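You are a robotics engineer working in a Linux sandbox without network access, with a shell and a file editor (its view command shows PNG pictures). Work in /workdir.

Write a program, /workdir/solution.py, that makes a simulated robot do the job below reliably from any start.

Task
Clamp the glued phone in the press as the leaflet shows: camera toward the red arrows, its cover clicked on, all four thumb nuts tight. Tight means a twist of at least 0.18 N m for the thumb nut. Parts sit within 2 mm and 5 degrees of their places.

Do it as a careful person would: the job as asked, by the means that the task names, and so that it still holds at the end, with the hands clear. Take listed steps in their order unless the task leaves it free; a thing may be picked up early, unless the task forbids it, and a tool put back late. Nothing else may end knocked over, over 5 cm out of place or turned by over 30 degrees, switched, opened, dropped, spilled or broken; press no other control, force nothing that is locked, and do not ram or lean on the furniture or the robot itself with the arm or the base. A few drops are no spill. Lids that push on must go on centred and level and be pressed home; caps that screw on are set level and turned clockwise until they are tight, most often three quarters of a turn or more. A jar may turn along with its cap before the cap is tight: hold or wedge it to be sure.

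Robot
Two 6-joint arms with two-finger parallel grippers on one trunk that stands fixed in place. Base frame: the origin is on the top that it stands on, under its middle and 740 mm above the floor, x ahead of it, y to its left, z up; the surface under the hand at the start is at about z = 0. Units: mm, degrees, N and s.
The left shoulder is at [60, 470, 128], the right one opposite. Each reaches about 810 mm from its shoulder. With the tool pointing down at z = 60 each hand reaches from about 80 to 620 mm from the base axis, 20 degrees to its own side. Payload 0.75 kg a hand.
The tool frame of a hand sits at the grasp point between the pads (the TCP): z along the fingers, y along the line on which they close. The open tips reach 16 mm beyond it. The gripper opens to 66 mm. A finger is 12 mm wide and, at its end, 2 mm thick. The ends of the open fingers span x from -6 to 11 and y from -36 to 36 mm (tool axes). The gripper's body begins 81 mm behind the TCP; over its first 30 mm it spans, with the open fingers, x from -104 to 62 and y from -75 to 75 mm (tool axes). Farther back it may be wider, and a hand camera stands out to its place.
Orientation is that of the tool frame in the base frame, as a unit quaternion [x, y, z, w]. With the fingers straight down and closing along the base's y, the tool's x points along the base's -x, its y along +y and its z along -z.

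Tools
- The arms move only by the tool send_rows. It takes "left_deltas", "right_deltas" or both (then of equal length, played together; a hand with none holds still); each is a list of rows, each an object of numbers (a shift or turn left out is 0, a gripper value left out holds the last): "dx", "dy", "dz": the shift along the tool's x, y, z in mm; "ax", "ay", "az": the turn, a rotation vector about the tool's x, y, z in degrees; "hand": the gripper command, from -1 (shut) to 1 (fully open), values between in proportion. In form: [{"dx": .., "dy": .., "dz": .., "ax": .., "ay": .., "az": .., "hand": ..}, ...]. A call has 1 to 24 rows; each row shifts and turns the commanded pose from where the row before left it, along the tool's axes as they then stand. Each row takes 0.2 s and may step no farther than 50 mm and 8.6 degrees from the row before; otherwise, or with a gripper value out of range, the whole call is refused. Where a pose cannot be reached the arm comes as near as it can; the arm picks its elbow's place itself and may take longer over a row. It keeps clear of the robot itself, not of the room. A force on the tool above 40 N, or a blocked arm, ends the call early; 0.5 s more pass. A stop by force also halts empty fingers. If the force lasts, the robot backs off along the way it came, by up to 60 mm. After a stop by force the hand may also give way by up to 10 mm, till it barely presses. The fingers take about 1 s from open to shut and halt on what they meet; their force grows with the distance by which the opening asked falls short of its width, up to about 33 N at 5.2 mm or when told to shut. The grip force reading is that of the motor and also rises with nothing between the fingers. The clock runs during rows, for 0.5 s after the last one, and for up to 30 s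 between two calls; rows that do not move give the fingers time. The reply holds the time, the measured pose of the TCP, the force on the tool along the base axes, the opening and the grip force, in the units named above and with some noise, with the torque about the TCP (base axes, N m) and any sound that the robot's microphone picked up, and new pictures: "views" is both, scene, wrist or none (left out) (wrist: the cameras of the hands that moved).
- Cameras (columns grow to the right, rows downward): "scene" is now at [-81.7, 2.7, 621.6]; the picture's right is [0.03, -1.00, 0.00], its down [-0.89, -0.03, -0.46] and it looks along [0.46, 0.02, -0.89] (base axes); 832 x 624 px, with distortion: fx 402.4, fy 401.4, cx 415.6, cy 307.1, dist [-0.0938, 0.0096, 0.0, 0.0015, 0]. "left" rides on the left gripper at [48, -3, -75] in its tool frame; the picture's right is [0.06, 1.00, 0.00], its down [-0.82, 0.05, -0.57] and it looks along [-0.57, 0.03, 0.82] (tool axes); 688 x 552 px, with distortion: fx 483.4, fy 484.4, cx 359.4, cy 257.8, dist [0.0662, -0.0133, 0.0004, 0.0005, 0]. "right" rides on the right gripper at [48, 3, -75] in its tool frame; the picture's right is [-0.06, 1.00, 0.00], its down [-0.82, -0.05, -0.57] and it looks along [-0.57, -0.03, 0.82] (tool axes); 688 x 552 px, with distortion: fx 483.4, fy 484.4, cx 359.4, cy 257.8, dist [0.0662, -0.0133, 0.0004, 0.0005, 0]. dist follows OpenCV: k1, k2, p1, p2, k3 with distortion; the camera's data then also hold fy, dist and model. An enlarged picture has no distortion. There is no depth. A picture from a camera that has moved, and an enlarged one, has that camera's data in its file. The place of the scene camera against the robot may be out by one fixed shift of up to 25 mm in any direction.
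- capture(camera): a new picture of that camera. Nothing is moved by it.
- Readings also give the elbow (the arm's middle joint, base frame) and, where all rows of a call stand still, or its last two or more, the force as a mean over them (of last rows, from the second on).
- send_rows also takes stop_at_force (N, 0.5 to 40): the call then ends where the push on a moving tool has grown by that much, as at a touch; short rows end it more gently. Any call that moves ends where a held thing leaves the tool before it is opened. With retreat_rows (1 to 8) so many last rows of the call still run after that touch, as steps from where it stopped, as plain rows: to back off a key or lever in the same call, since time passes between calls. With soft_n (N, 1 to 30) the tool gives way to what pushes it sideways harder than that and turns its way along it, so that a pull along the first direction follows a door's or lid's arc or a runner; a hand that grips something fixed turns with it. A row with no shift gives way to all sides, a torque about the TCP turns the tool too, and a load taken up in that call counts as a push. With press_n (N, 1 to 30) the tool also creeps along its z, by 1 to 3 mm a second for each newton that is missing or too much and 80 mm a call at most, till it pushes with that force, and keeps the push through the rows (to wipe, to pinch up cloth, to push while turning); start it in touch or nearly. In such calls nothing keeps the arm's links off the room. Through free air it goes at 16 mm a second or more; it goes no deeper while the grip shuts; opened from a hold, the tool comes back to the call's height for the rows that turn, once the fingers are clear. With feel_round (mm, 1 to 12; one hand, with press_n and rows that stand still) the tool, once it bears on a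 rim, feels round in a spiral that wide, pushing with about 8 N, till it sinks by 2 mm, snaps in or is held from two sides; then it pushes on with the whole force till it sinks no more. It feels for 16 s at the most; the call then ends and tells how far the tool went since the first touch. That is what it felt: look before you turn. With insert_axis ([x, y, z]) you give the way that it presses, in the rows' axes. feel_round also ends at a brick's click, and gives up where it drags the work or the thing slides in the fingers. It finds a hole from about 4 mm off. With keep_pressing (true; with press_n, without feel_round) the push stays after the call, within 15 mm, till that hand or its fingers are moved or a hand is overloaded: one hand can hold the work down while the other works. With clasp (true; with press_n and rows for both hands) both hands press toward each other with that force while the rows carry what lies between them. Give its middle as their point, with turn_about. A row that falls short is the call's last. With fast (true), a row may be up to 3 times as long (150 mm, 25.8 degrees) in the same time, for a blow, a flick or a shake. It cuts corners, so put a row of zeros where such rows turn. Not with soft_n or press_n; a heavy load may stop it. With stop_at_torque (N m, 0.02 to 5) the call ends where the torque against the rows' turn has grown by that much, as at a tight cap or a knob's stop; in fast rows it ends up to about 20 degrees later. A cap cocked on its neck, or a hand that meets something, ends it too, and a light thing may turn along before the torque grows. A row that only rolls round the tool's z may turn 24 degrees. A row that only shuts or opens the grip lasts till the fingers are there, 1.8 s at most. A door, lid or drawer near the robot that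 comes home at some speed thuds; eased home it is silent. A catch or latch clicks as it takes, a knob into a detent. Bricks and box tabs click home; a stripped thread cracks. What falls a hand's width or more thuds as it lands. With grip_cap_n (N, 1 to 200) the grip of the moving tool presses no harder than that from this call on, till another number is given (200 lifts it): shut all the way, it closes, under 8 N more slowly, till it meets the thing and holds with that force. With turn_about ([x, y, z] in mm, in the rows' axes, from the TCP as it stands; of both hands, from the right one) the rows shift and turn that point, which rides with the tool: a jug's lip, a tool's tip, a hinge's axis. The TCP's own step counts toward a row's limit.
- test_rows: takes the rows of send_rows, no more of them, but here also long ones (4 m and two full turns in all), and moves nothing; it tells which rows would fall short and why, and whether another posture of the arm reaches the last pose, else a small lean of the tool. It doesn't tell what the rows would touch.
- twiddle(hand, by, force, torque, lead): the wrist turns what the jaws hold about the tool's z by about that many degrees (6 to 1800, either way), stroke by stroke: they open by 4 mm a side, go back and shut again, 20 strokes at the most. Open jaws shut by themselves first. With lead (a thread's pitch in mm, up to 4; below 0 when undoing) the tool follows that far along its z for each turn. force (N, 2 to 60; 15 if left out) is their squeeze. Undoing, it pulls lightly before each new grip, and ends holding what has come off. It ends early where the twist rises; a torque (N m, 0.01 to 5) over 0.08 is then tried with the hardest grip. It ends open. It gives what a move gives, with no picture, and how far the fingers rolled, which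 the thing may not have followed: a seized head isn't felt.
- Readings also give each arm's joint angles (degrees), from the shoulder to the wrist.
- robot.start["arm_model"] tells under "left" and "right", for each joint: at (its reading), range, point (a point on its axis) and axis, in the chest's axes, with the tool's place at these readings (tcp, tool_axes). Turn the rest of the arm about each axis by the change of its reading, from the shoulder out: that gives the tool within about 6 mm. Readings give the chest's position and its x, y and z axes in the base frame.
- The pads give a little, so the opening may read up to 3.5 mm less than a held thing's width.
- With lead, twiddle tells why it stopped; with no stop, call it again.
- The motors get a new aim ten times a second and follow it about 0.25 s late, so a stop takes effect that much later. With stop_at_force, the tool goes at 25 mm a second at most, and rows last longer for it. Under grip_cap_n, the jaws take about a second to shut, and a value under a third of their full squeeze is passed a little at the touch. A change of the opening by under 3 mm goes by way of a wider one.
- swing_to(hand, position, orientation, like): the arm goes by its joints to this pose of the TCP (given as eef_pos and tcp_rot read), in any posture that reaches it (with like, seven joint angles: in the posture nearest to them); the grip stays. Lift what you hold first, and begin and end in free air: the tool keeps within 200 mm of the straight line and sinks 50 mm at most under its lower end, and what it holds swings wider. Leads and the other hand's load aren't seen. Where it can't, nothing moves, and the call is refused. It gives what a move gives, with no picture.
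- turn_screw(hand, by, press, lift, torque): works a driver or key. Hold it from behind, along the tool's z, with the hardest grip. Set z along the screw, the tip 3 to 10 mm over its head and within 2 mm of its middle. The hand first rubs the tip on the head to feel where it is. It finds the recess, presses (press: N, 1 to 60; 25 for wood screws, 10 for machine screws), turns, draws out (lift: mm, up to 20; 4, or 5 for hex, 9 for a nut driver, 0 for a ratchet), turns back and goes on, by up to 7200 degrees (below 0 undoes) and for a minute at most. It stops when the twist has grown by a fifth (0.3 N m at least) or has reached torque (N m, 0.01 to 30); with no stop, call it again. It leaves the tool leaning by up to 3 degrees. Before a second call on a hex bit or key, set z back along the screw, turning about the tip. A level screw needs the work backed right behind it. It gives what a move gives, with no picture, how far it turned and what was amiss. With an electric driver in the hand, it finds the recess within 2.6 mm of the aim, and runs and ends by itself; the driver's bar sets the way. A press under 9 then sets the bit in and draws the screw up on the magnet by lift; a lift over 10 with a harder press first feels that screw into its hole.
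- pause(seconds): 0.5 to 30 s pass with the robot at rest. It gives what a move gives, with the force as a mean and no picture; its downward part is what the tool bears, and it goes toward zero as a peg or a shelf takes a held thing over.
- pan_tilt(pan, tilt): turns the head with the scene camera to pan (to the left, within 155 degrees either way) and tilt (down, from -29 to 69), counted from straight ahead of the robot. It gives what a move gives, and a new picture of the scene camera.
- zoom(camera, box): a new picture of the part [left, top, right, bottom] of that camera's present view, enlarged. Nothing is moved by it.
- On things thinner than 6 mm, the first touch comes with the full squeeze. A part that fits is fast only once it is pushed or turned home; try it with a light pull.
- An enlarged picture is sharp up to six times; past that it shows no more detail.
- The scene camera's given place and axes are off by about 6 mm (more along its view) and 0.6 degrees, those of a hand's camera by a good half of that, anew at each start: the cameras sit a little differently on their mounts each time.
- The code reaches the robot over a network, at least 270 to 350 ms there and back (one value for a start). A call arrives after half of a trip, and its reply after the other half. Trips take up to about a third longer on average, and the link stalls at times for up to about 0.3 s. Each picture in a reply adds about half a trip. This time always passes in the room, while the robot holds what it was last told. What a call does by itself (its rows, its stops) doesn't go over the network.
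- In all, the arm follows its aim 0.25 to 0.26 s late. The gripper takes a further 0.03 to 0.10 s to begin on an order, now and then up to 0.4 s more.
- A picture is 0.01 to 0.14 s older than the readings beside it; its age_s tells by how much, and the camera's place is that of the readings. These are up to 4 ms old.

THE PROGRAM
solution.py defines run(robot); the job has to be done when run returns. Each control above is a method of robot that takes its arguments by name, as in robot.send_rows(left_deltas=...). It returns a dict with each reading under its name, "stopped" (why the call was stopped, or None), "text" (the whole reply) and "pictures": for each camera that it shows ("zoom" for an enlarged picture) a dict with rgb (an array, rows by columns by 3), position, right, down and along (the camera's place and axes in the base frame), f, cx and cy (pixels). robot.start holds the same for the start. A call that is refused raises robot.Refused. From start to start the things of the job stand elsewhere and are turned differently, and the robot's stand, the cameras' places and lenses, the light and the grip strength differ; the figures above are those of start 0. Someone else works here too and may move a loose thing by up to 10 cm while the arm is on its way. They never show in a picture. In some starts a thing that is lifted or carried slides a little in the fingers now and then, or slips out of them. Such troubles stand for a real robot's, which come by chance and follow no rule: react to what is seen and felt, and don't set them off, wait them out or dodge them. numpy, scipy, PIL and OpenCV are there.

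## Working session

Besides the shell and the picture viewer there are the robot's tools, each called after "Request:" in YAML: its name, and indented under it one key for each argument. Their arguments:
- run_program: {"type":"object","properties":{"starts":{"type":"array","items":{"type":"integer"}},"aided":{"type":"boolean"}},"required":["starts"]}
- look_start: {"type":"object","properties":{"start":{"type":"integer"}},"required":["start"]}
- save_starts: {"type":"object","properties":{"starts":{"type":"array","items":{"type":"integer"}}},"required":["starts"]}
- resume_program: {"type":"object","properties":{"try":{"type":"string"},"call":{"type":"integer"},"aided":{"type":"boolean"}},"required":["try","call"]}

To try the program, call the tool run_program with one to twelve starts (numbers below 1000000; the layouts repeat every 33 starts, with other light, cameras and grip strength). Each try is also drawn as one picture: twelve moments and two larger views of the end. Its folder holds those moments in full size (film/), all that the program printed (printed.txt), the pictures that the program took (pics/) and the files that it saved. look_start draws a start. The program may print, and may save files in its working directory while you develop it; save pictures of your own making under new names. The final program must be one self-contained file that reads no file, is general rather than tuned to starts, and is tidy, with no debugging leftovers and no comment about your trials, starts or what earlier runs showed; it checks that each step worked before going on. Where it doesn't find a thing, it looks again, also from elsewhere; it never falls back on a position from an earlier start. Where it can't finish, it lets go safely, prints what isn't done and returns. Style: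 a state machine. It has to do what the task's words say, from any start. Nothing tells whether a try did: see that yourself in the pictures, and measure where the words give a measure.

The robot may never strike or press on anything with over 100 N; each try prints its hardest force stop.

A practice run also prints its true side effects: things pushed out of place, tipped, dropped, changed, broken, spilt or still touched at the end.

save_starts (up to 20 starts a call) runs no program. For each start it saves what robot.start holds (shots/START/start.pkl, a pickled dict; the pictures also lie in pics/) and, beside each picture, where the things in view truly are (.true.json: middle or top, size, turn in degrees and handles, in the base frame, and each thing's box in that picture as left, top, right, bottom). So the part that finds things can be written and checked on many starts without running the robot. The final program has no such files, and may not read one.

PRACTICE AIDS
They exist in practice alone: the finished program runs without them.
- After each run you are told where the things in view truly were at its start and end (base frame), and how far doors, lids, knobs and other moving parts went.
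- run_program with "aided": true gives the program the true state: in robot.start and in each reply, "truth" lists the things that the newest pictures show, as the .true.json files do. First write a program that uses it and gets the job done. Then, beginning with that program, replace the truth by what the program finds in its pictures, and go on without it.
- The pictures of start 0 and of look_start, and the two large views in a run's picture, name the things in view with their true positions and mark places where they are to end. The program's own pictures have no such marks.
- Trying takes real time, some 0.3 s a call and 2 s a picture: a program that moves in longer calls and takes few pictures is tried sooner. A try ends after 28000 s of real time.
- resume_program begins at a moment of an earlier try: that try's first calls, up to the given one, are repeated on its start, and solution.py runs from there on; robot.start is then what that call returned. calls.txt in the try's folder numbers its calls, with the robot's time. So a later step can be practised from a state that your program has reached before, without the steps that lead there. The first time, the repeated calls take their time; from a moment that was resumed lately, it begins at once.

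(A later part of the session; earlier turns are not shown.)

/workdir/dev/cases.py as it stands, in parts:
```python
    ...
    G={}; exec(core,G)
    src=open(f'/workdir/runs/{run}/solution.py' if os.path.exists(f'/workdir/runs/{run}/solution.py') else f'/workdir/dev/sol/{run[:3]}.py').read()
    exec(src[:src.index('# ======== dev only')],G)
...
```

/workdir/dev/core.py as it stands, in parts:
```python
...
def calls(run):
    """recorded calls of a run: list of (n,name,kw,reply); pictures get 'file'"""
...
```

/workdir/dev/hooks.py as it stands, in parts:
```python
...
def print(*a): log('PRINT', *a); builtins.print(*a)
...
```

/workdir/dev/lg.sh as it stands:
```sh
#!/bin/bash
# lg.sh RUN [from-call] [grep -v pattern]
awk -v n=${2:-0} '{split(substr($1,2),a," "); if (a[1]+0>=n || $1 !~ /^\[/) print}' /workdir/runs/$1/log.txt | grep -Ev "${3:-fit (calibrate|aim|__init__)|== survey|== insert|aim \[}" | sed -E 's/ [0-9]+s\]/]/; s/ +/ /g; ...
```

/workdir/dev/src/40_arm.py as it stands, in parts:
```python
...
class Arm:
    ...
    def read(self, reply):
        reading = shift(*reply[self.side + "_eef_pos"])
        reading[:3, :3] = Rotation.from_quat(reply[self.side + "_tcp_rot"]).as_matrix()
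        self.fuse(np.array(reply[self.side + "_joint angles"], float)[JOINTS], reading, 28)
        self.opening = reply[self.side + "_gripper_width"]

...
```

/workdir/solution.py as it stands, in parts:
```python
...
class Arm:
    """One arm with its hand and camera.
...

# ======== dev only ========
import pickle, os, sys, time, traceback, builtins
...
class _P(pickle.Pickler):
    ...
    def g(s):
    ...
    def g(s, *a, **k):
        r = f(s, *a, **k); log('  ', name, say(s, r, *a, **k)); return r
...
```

```bash
cd /workdir; dev/lg.sh 019_start2 399 'fit ' | cut -c1-200
```

```text
[399] edge [0.72 -0.45 1.08 -0.00] tilt [-0.10 0.08] {'down': np.True_}
[400] edge [0.85 -0.62 1.46 -0.00] tilt [-0.12 0.06] {'down': np.False_}
[401] edge [0.85 -0.63 1.72 -0.00] tilt [-0.14 0.05] {'down': np.False_}
[402] edge [0.92 -0.84 3.19 0.02] tilt [-0.31 0.01] {'down': np.False_}
[403] edge [0.92 -0.85 3.28 0.02] tilt [-0.32 0.01] {'down': np.False_}
[403] settle False [0.92 -0.85 1.78 0.02]
[403] == screw_on nut left from [142.85 174.85 6.96] t0 to [276.69 73.51 65.80] lean 0 cost 0.0 seat
[404] look_in_hand [0.28 0.57 -3.43 -0.75 -0.14 -0.04] w 23.2 est [275.00 74.62 78.46] TRUE [273.0, 75.0, 79.0] yaw 99.0 tilt 0
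[404] sight_seat off [0.15 0.14 -0.06 0.00 0.00 -0.46] part in seat [-1.84 0.97 12.73 0.41 0.05 0.00]
[405] edge [-1.28 0.25 -1.69 0.00] tilt [-0.06 0.39] {'learn': False}
[406] down tip in seat [0.17 -0.68 -1.69] tilt [0.08 -0.38] TRUE [275.0, 73.0, 72.0] yaw 99.0 tilt 0
[407] edge [-1.33 0.17 -1.59 -0.00] tilt [-0.05 0.40] {'learn': False}
[408] down tip in seat [0.20 -0.73 -1.66] tilt [0.12 -0.36] TRUE [275.0, 73.0, 72.0] yaw 99.0 tilt 0
[409] set_opening 0 -> 23.5
[410] stroke 0 mz [0.1, 0.05, 0.06] w 23.5 grip 13.3 q-aim [-0.29 -0.16 0.40 -0.05 -0.12 -0.00] q6 -160.0 left_mean force: [-1.38, 3.86, 8.91] 
[411] tip in seat [0.00 0.51 -2.26] tilt [-0.04 -0.20] TRUE [275.0, 73.0, 71.0] yaw -61.0 tilt 0
[412] set_opening 38 -> 38.5
[413] back mz [-0.39, -0.11, 0.02] w 38.5 grip 0.0 q-aim [-0.27 0.34 0.60 0.02 -0.32 -0.43] q6 159.6 left_mean force: [-4.54, 9.09, 0.1] 
[414] edge [0.02 0.16 3.16 -0.01] tilt [-0.18 -0.61] {'learn': False}
[415] set_opening 0 -> 23.7
[416] stroke 1 mz [0.2, 0.22, 0.07] w 23.4 grip 10.8 q-aim [-0.25 0.43 0.61 0.16 -0.39 -0.19] q6 -160.2 left_mean force: [-0.59, 0.54, 2.75] 
[417] tip in seat [0.47 -0.02 -7.97] tilt [-0.11 -0.29] TRUE [275.0, 73.0, 70.0] yaw -18.0 tilt 0
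[418] set_opening 38 -> 38.7
[419] back mz [0.17, 0.02, -0.03] w 38.7 grip 0.0 q-aim [-0.24 0.47 0.64 0.17 -0.47 -0.88] q6 159.1 left_mean force: [0.15, -1.36, 2.53] 
[420] edge [-0.04 -0.22 4.32 -0.03] tilt [-0.31 -0.70] {'learn': False}
[421] set_opening 0 -> 24.1
[422] stroke 2 mz [-0.01, -0.1, 0.08] w 23.5 grip 9.7 q-aim [-0.19 0.58 0.52 -0.08 -0.45 0.11] q6 -159.9 left_mean force: [0.68, 0.14, 1.42] 
[423] tip in seat [-0.96 1.08 -8.59] tilt [-0.55 -0.66] TRUE [275.0, 73.0, 69.0] yaw 29.0 tilt 0
[424] set_opening 38 -> 38.7
[425] back mz [0.33, 0.18, -0.09] w 38.7 grip 0.0 q-aim [-0.18 0.60 0.74 -0.03 -0.53 -0.40] q6 159.6 left_mean force: [1.82, -2.43, 1.92] 
[426] edge [-0.05 1.35 6.10 -0.28] tilt [0.02 -0.61] {'learn': False}
[427] set_opening 0 -> 22.3
[428] stroke 3 mz [-0.03, -0.13, 0.03] w 21.9 grip 10.4 q-aim [-0.20 0.89 0.51 -0.02 -0.23 0.12] q6 -159.9 left_mean force: [-0.65, 1.37, 1.77] 
[429] tip in seat [0.93 -0.34 -11.03] tilt [-0.44 -0.21] TRUE [275.0, 73.0, 69.0] yaw 72.0 tilt 0
[430] set_opening 38 -> 37.8
[431] back mz [-0.15, -0.22, -0.06] w 37.8 grip 0.0 q-aim [-0.19 0.91 0.48 0.06 -0.24 -0.79] q6 159.2 left_mean force: [0.29, -1.08, 0.43] 
[432] edge [-0.17 0.24 7.15 -0.01] tilt [-0.60 -0.73] {'learn': False}
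[433] set_opening 0 -> 21.9
[434] stroke 4 mz [-0.2, -0.24, 0.05] w 21.8 grip 10.8 q-aim [-0.15 0.97 0.68 -0.12 -0.17 -0.01] q6 -160.0 left_mean force: [-0.55, 1.81, -1.98] 
[435] tip in seat [-2.38 3.61 -12.41] tilt [-1.45 -0.94] TRUE [275.0, 75.0, 68.0] yaw 118.0 tilt 0
[436] set_opening 38 -> 38.1
[437] back mz [-0.4, -0.08, 0.0] w 38.1 grip 0.1 q-aim [-0.13 0.95 0.69 -0.07 -0.44 -0.40] q6 159.6 left_mean force: [0.48, 0.12, -0.8] 
[438] edge [-0.72 1.30 8.18 -0.33] tilt [-0.29 -0.39] {'learn': False}
[439] set_opening 0 -> 22.0
[440] stroke 5 mz [0.37, 0.14, 0.03] w 21.6 grip 12.3 q-aim [-0.27 1.00 0.85 -0.06 -0.55 0.28] q6 -159.7 left_mean force: [1.03, -0.83, 0.38] 
[441] tip in seat [0.96 0.71 -13.45] tilt [-0.60 -0.06] TRUE [275.0, 75.0, 67.0] yaw 163.0 tilt 0
[442] set_opening 38 -> 37.8
[443] back mz [-0.12, -0.12, -0.02] w 37.8 grip 0.2 q-aim [-0.22 0.97 0.83 0.07 -0.47 -0.31] q6 159.7 left_mean force: [-2.94, 5.68, -2.54] 
[444] edge [-0.17 -0.07 8.79 0.01] tilt [-0.68 -0.49] {'learn': False}
[445] set_opening 0 -> 22.3
[446] stroke 6 mz [-0.15, -0.03, 0.1] w 21.9 grip 10.2 q-aim [-0.33 1.09 0.71 -0.12 -0.63 0.49] q6 -159.5 left_mean force: [-0.36, 1.59, -0.23] 
[447] tip in seat [0.14 0.89 -13.62] tilt [-0.75 -0.44] TRUE [275.0, 75.0, 66.0] yaw -152.0 tilt 0
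[448] set_opening 38 -> 38.0
[449] back mz [-0.2, -0.09, -0.02] w 38.0 grip 0.0 q-aim [-0.20 1.03 0.72 -0.03 -0.38 -0.39] q6 159.6 left_mean force: [-1.07, 1.49, -1.43] 
[450] edge [0.39 -0.17 8.85 -0.28] tilt [-0.77 -0.71] {'learn': False}
[451] set_opening 0 -> 23.4
[452] stroke 7 mz [-0.19, 0.0, 0.24] w 22.2 grip 11.1 q-aim [-0.22 1.14 0.72 -0.15 -0.38 0.92] q6 -159.1 left_mean force: [0.08, 1.22, 0.16] 
[453] tip in seat [0.76 0.47 -13.95] tilt [-0.76 -0.06] TRUE [275.0, 75.0, 66.0] yaw 75.0 tilt 0
[454] set_opening 38 -> 38.0
[455] back mz [0.03, 0.02, 0.0] w 38.0 grip 0.0 q-aim [-0.20 1.09 0.72 0.08 -0.41 -0.11] q6 159.9 left_mean force: [2.02, -2.05, -0.94] 
[456] edge [-0.15 0.17 9.55 0.01] tilt [-0.71 -0.51] {'learn': False}
[457] set_opening 0 -> 21.7
[458] step 0 mz [0.13, -0.13, 0.29] w 21.7 grip 30.5 q-aim [-0.22 1.09 0.73 -0.18 -0.45 1.24] q6 158.7 left_mean force: [-0.38, 0.96, 0.41] 
[459] step 1 mz [-0.28, -0.35, 0.45] w 21.4 grip 30.9 q-aim [-0.24 1.10 0.72 -0.14 -0.42 1.69] q6 156.7 left_mean force: [-2.14, 4.33, 0.28] 
[460] step 2 mz [-0.11, -0.31, 0.49] w 21.4 grip 30.7 q-aim [-0.26 1.13 0.69 -0.09 -0.41 1.80] q6 154.3 left_mean force: [-1.57, 3.69, 0.08] 
[461] tip in seat [-0.45 1.59 -13.50] tilt [-0.98 -0.54] TRUE [275.0, 75.0, 66.0] yaw 72.0 tilt 0
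[462] step 3 mz [-0.28, -0.4, 0.53] w 21.4 grip 30.6 q-aim [-0.28 1.13 0.69 -0.01 -0.41 1.96] q6 152.0 left_mean force: [-2.61, 4.2, 0.06] 
[463] step 4 mz [0.12, 0.13, 0.59] w 21.4 grip 30.3 q-aim [-0.32 1.12 0.70 0.08 -0.43 2.20] q6 149.7 left_mean force: [-3.44, 5.44, 0.08] 
[464] step 5 mz [-0.01, 0.1, 0.67] w 21.8 grip 30.5 q-aim [-0.33 1.12 0.70 0.10 -0.42 2.38] q6 147.4 left_mean force: [-0.43, 0.9, -0.1] 
[465] tip in seat [-0.32 1.47 -13.68] tilt [-0.89 -0.73] TRUE [275.0, 75.0, 66.0] yaw 66.0 tilt 0
[466] step 6 mz [0.01, 0.04, 0.67] w 21.8 grip 30.7 q-aim [-0.34 1.13 0.70 0.11 -0.42 2.52] q6 145.0 left_mean force: [-0.45, 1.36, -0.22] 
[467] step 7 mz [0.32, 0.18, 0.72] w 21.8 grip 31.1 q-aim [-0.32 1.12 0.70 0.08 -0.43 2.50] q6 142.5 left_mean force: [2.19, -4.58, 0.39] 
[468] set_opening 38 -> 37.9
[469] open tip in seat [0.15 1.28 -13.82] tilt [-0.84 -0.59] TRUE [275.0, 75.0, 66.0] yaw 61.0 tilt 0
[471] up tip in seat [-1.20 3.22 14.91] tilt [-1.91 -1.17] TRUE [275.0, 75.0, 66.0] yaw 61.0 tilt 0
[471] cpu 4
```

```bash
cd /workdir
python3 - <<'E'
exec(open('/workdir/dev/core.py').read())
for run in ('017_start2','017_start0'):
  last=None
  for n,name,kw,r in calls('runs/'+run):
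    if isinstance(r,dict) and r.get('truth'):
        for t in r['truth']:
            if t['name']=='orange press pad' and (t['centre'],t['yaw'])!=last: last=(t['centre'],t['yaw']); print(n,last,t['tilt'],end='; ')
  print()
E
```

```text
0 ([422.0, 264.0, 11.0], -54.0) 0; 159 ([422.0, 265.0, 11.0], -54.0) 0; 160 ([422.0, 264.0, 24.0], -54.0) 0; 161 ([309.0, 26.0, 50.0], -90.0) 0; 162 ([308.0, 26.0, 50.0], -90.0) 0; 163 ([309.0, 25.0, 39.0], -90.0) 0; 164 ([309.0, 25.0, 38.0], -90.0) 0; 165 ([310.0, 25.0, 37.0], -90.0) 1; 166 ([308.0, 25.0, 39.0], -90.0) 0; 167 ([311.0, 23.0, 39.0], -90.0) 1; 168 ([310.0, 23.0, 39.0], -90.0) 0; 170 ([310.0, 24.0, 39.0], -90.0) 0; 171 ([309.0, 25.0, 35.0], -90.0) 0; 316 ([309.0, 26.0, 35.0], -90.0) 0; 319 ([313.0, 26.0, 35.0], -90.0) 0; 320 ([314.0, 26.0, 35.0], -90.0) 0; 
0 ([490.0, 254.0, 10.0], 84.0) 6; 89 ([491.0, 254.0, 10.0], 84.0) 6; 160 ([489.0, 255.0, 20.0], 84.0) 6; 161 ([311.0, -25.0, 47.0], 90.0) 0; 163 ([310.0, -24.0, 40.0], 90.0) 0; 164 ([309.0, -23.0, 37.0], 90.0) 1; 165 ([310.0, -24.0, 36.0], 90.0) 0; 166 ([310.0, -23.0, 41.0], 90.0) 0; 167 ([310.0, -23.0, 42.0], 90.0) 0; 168 ([311.0, -25.0, 42.0], 90.0) 0; 169 ([310.0, -23.0, 39.0], 90.0) 0; 170 ([310.0, -24.0, 38.0], 90.0) 0; 171 ([310.0, -24.0, 35.0], 90.0) 0; 
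```

View /workdir/runs/017_start2/film.png

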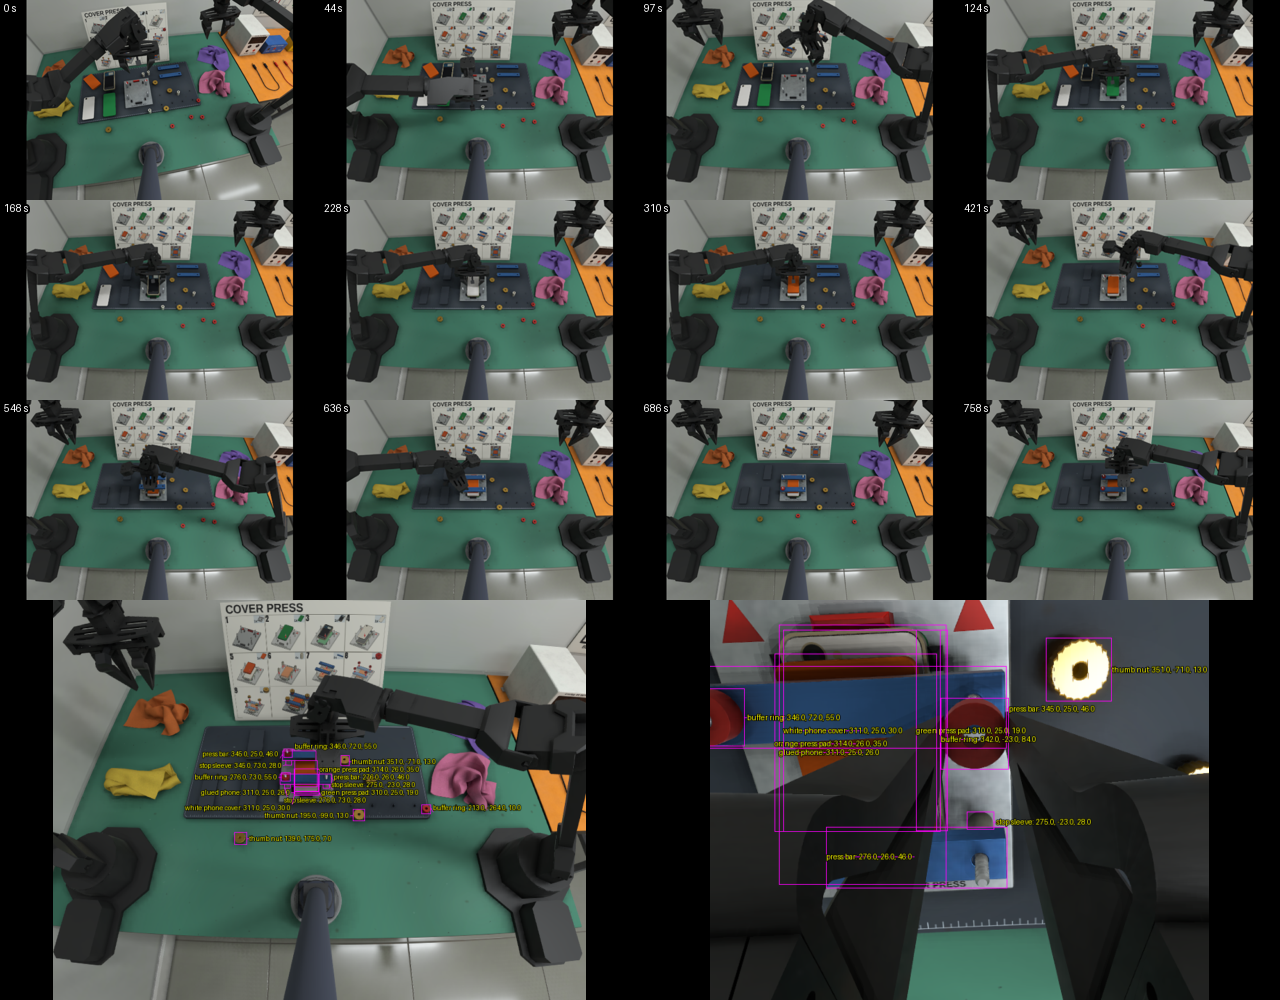

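```bash
cd /workdir; cat > tmp/t19.py <<'E'
import sys
core=open('/workdir/dev/core.py').read()
for run in sys.argv[1:]:
    G={}; exec(core,G); src=open(f'/workdir/runs/{run}/solution.py').read(); exec(src[:src.index('# ======== dev only')],G)
    np=G['np']; Arm=G['Arm']; _d=Arm.drive; D=[]
    def d(self,steps,*a,**k):
        a0=self.angles.copy(); lu,ld=self.lag_up.copy(),self.lag_down.copy(); r=_d(self,steps,*a,**k)
        last=steps[-1]-(steps[-2] if len(steps)>1 else a0)
        D.append((self.sign,sys._getframe(1).f_code.co_name=='edge',k.get('learn',True),last,self.angles-a0,self.angles-self.aims,self.angles-steps[-1],lu,ld,steps[-1]-a0)); return r
    Arm.drive=d; R=G['Replay']('runs/'+run)
    try: job=G['Job'](R); job.run(job.calibrate)
    except G['End']: pass
    for sg in (1,-1):
        for j in (0,2,3,4,5):
            line=f'{run} {sg} j{j}'
            for s in (1,-1):
                for e in (False,True):
                    x=np.array([(q[j],m[j],abs(g[j])<0.03) for a,b,l,last,g,q,m,lu,ld,w in D if a==sg and b==e and l and s*last[j]>0.02]).reshape(-1,3)
                    if len(x)>3: line+=f' | {"up" if s>0 else "dn"} {"edge" if e else "go  "} n{len(x):3d} lag {x[:,0].mean():5.2f}±{x[:,0].std():.2f} miss {x[:,1].mean():5.2f} stuck {x[:,2].mean():.2f}'
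            print(line)
print([k for k in R.C[50][3]]); print([(k,v) for c in R.C for k,v in c[3].items() if isinstance(c[3],dict) and ('hear' in k or 'sound' in k)])
E
python3 tmp/t19.py 017_start2 017_start0
```

```text
Setback in insert: the ring does not come to rest over its place.
017_start2 1 j0 | up go   n  9 lag -0.10±0.11 miss -0.01 stuck 0.00 | dn go   n 20 lag -0.01±0.24 miss -0.06 stuck 0.05
017_start2 1 j2 | up go   n 30 lag  0.27±0.30 miss  0.10 stuck 0.00 | up edge n 23 lag  0.25±0.21 miss -0.01 stuck 0.09 | dn go   n 40 lag  1.00±0.43 miss  0.08 stuck 0.03
017_start2 1 j3 | up go   n 11 lag -0.18±0.14 miss -0.02 stuck 0.00 | up edge n 21 lag -0.17±0.13 miss  0.01 stuck 0.38 | dn go   n 14 lag  0.13±0.16 miss -0.00 stuck 0.07 | dn edge n 21 lag  0.14±0.10 miss -0.00 stuck 0.33
017_start2 1 j4 | up go   n 38 lag -0.44±0.31 miss -0.00 stuck 0.00 | up edge n 17 lag -0.61±0.20 miss -0.15 stuck 0.24 | dn go   n 31 lag  0.01±0.29 miss -0.07 stuck 0.00 | dn edge n 51 lag  0.01±0.20 miss  0.00 stuck 0.14
017_start2 1 j5 | up go   n 20 lag -0.47±0.20 miss -0.13 stuck 0.15 | up edge n 24 lag -0.35±0.16 miss  0.01 stuck 0.46 | dn go   n 18 lag  0.04±0.26 miss -0.05 stuck 0.00 | dn edge n 17 lag  0.06±0.15 miss -0.02 stuck 0.41
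017_start2 -1 j0 | up go   n 10 lag -0.16±0.14 miss  0.00 stuck 0.00 | dn go   n 25 lag  0.23±0.11 miss  0.01 stuck 0.00
017_start2 -1 j2 | up go   n 30 lag  0.26±0.22 miss  0.08 stuck 0.00 | up edge n 14 lag  0.27±0.18 miss -0.02 stuck 0.00 | dn go   n 27 lag  0.97±0.34 miss  0.07 stuck 0.00
017_start2 -1 j3 | up go   n 20 lag -0.18±0.15 miss  0.01 stuck 0.00 | up edge n 10 lag -0.29±0.20 miss -0.06 stuck 0.30 | dn go   n 14 lag  0.19±0.19 miss  0.03 stuck 0.07
017_start2 -1 j4 | up go   n 26 lag -0.33±0.27 miss -0.02 stuck 0.04 | up edge n  8 lag -0.46±0.12 miss -0.14 stuck 0.50 | dn go   n 31 lag  0.05±0.22 miss -0.04 stuck 0.00 | dn edge n 19 lag  0.00±0.21 miss -0.05 stuck 0.00
017_start2 -1 j5 | up go   n 20 lag -0.12±0.22 miss  0.02 stuck 0.10 | dn go   n 19 lag  0.20±0.25 miss  0.03 stuck 0.05 | dn edge n 13 lag  0.20±0.17 miss  0.05 stuck 0.54
Setback in fetch: the bar is no longer where it was seen.
017_start0 1 j0 | up go   n  9 lag -0.30±0.05 miss -0.05 stuck 0.11 | dn go   n 11 lag  0.06±0.22 miss -0.06 stuck 0.00
017_start0 1 j2 | up go   n 19 lag  0.34±0.37 miss  0.15 stuck 0.00 | up edge n  9 lag  0.56±0.32 miss  0.21 stuck 0.00 | dn go   n 19 lag  1.04±0.29 miss  0.10 stuck 0.00
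017_start0 1 j3 | up go   n  9 lag -0.16±0.15 miss -0.00 stuck 0.00 | up edge n 21 lag -0.18±0.08 miss -0.01 stuck 0.52 | dn go   n  5 lag  0.34±0.19 miss  0.13 stuck 0.00 | dn edge n 15 lag  0.15±0.09 miss -0.05 stuck 0.20
017_start0 1 j4 | up go   n 19 lag -0.31±0.23 miss  0.08 stuck 0.00 | up edge n 34 lag -0.60±0.19 miss -0.09 stuck 0.59 | dn go   n 19 lag  0.04±0.29 miss -0.08 stuck 0.00 | dn edge n 23 lag -0.08±0.22 miss -0.08 stuck 0.00
017_start0 1 j5 | up go   n  7 lag -0.19±0.16 miss -0.03 stuck 0.14 | up edge n 19 lag -0.06±0.13 miss  0.05 stuck 0.42 | dn go   n 14 lag  0.04±0.21 miss -0.07 stuck 0.00 | dn edge n 24 lag  0.22±0.14 miss  0.03 stuck 0.54
017_start0 -1 j0 | up go   n  9 lag -0.27±0.17 miss -0.06 stuck 0.11 | dn go   n 12 lag  0.12±0.09 miss -0.03 stuck 0.00
017_start0 -1 j2 | up go   n 22 lag -0.14±0.24 miss  0.02 stuck 0.00 | up edge n  9 lag -0.18±0.20 miss -0.06 stuck 0.00 | dn go   n 18 lag  0.69±0.34 miss  0.00 stuck 0.00
017_start0 -1 j3 | up go   n  7 lag -0.16±0.15 miss -0.03 stuck 0.00 | up edge n  6 lag  0.01±0.06 miss  0.11 stuck 0.17 | dn go   n  6 lag  0.34±0.11 miss  0.12 stuck 0.00 | dn edge n  4 lag  0.28±0.15 miss  0.03 stuck 0.25
017_start0 -1 j4 | up go   n 19 lag -0.08±0.25 miss  0.07 stuck 0.00 | up edge n  4 lag -0.25±0.11 miss -0.18 stuck 0.00 | dn go   n 22 lag  0.26±0.22 miss -0.01 stuck 0.00 | dn edge n 17 lag  0.27±0.24 miss  0.03 stuck 0.12
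017_start0 -1 j5 | up go   n 11 lag -0.29±0.26 miss -0.06 stuck 0.00 | dn go   n 11 lag  0.19±0.26 miss  0.00 stuck 0.00 | dn edge n  7 lag -0.03±0.22 miss -0.09 stuck 0.57
['stopped', 'text', 'time_s', 'left_eef_pos', 'left_tcp_rot', 'left_wrist_force', 'left_moment', 'left_gripper_width', 'left_grip_force', 'left_joint angles', 'left_elbow', 'right_eef_pos', 'right_tcp_rot', 'right_wrist_force', 'right_moment', 'right_gripper_width', 'right_grip_force', 'right_joint angles', 'right_elbow', "left joints allow a turn about the tool's z of", 'chest position', 'chest axes', 'head pan, tilt', 'truth', 'pictures']
[('heard', 'snap')]
```

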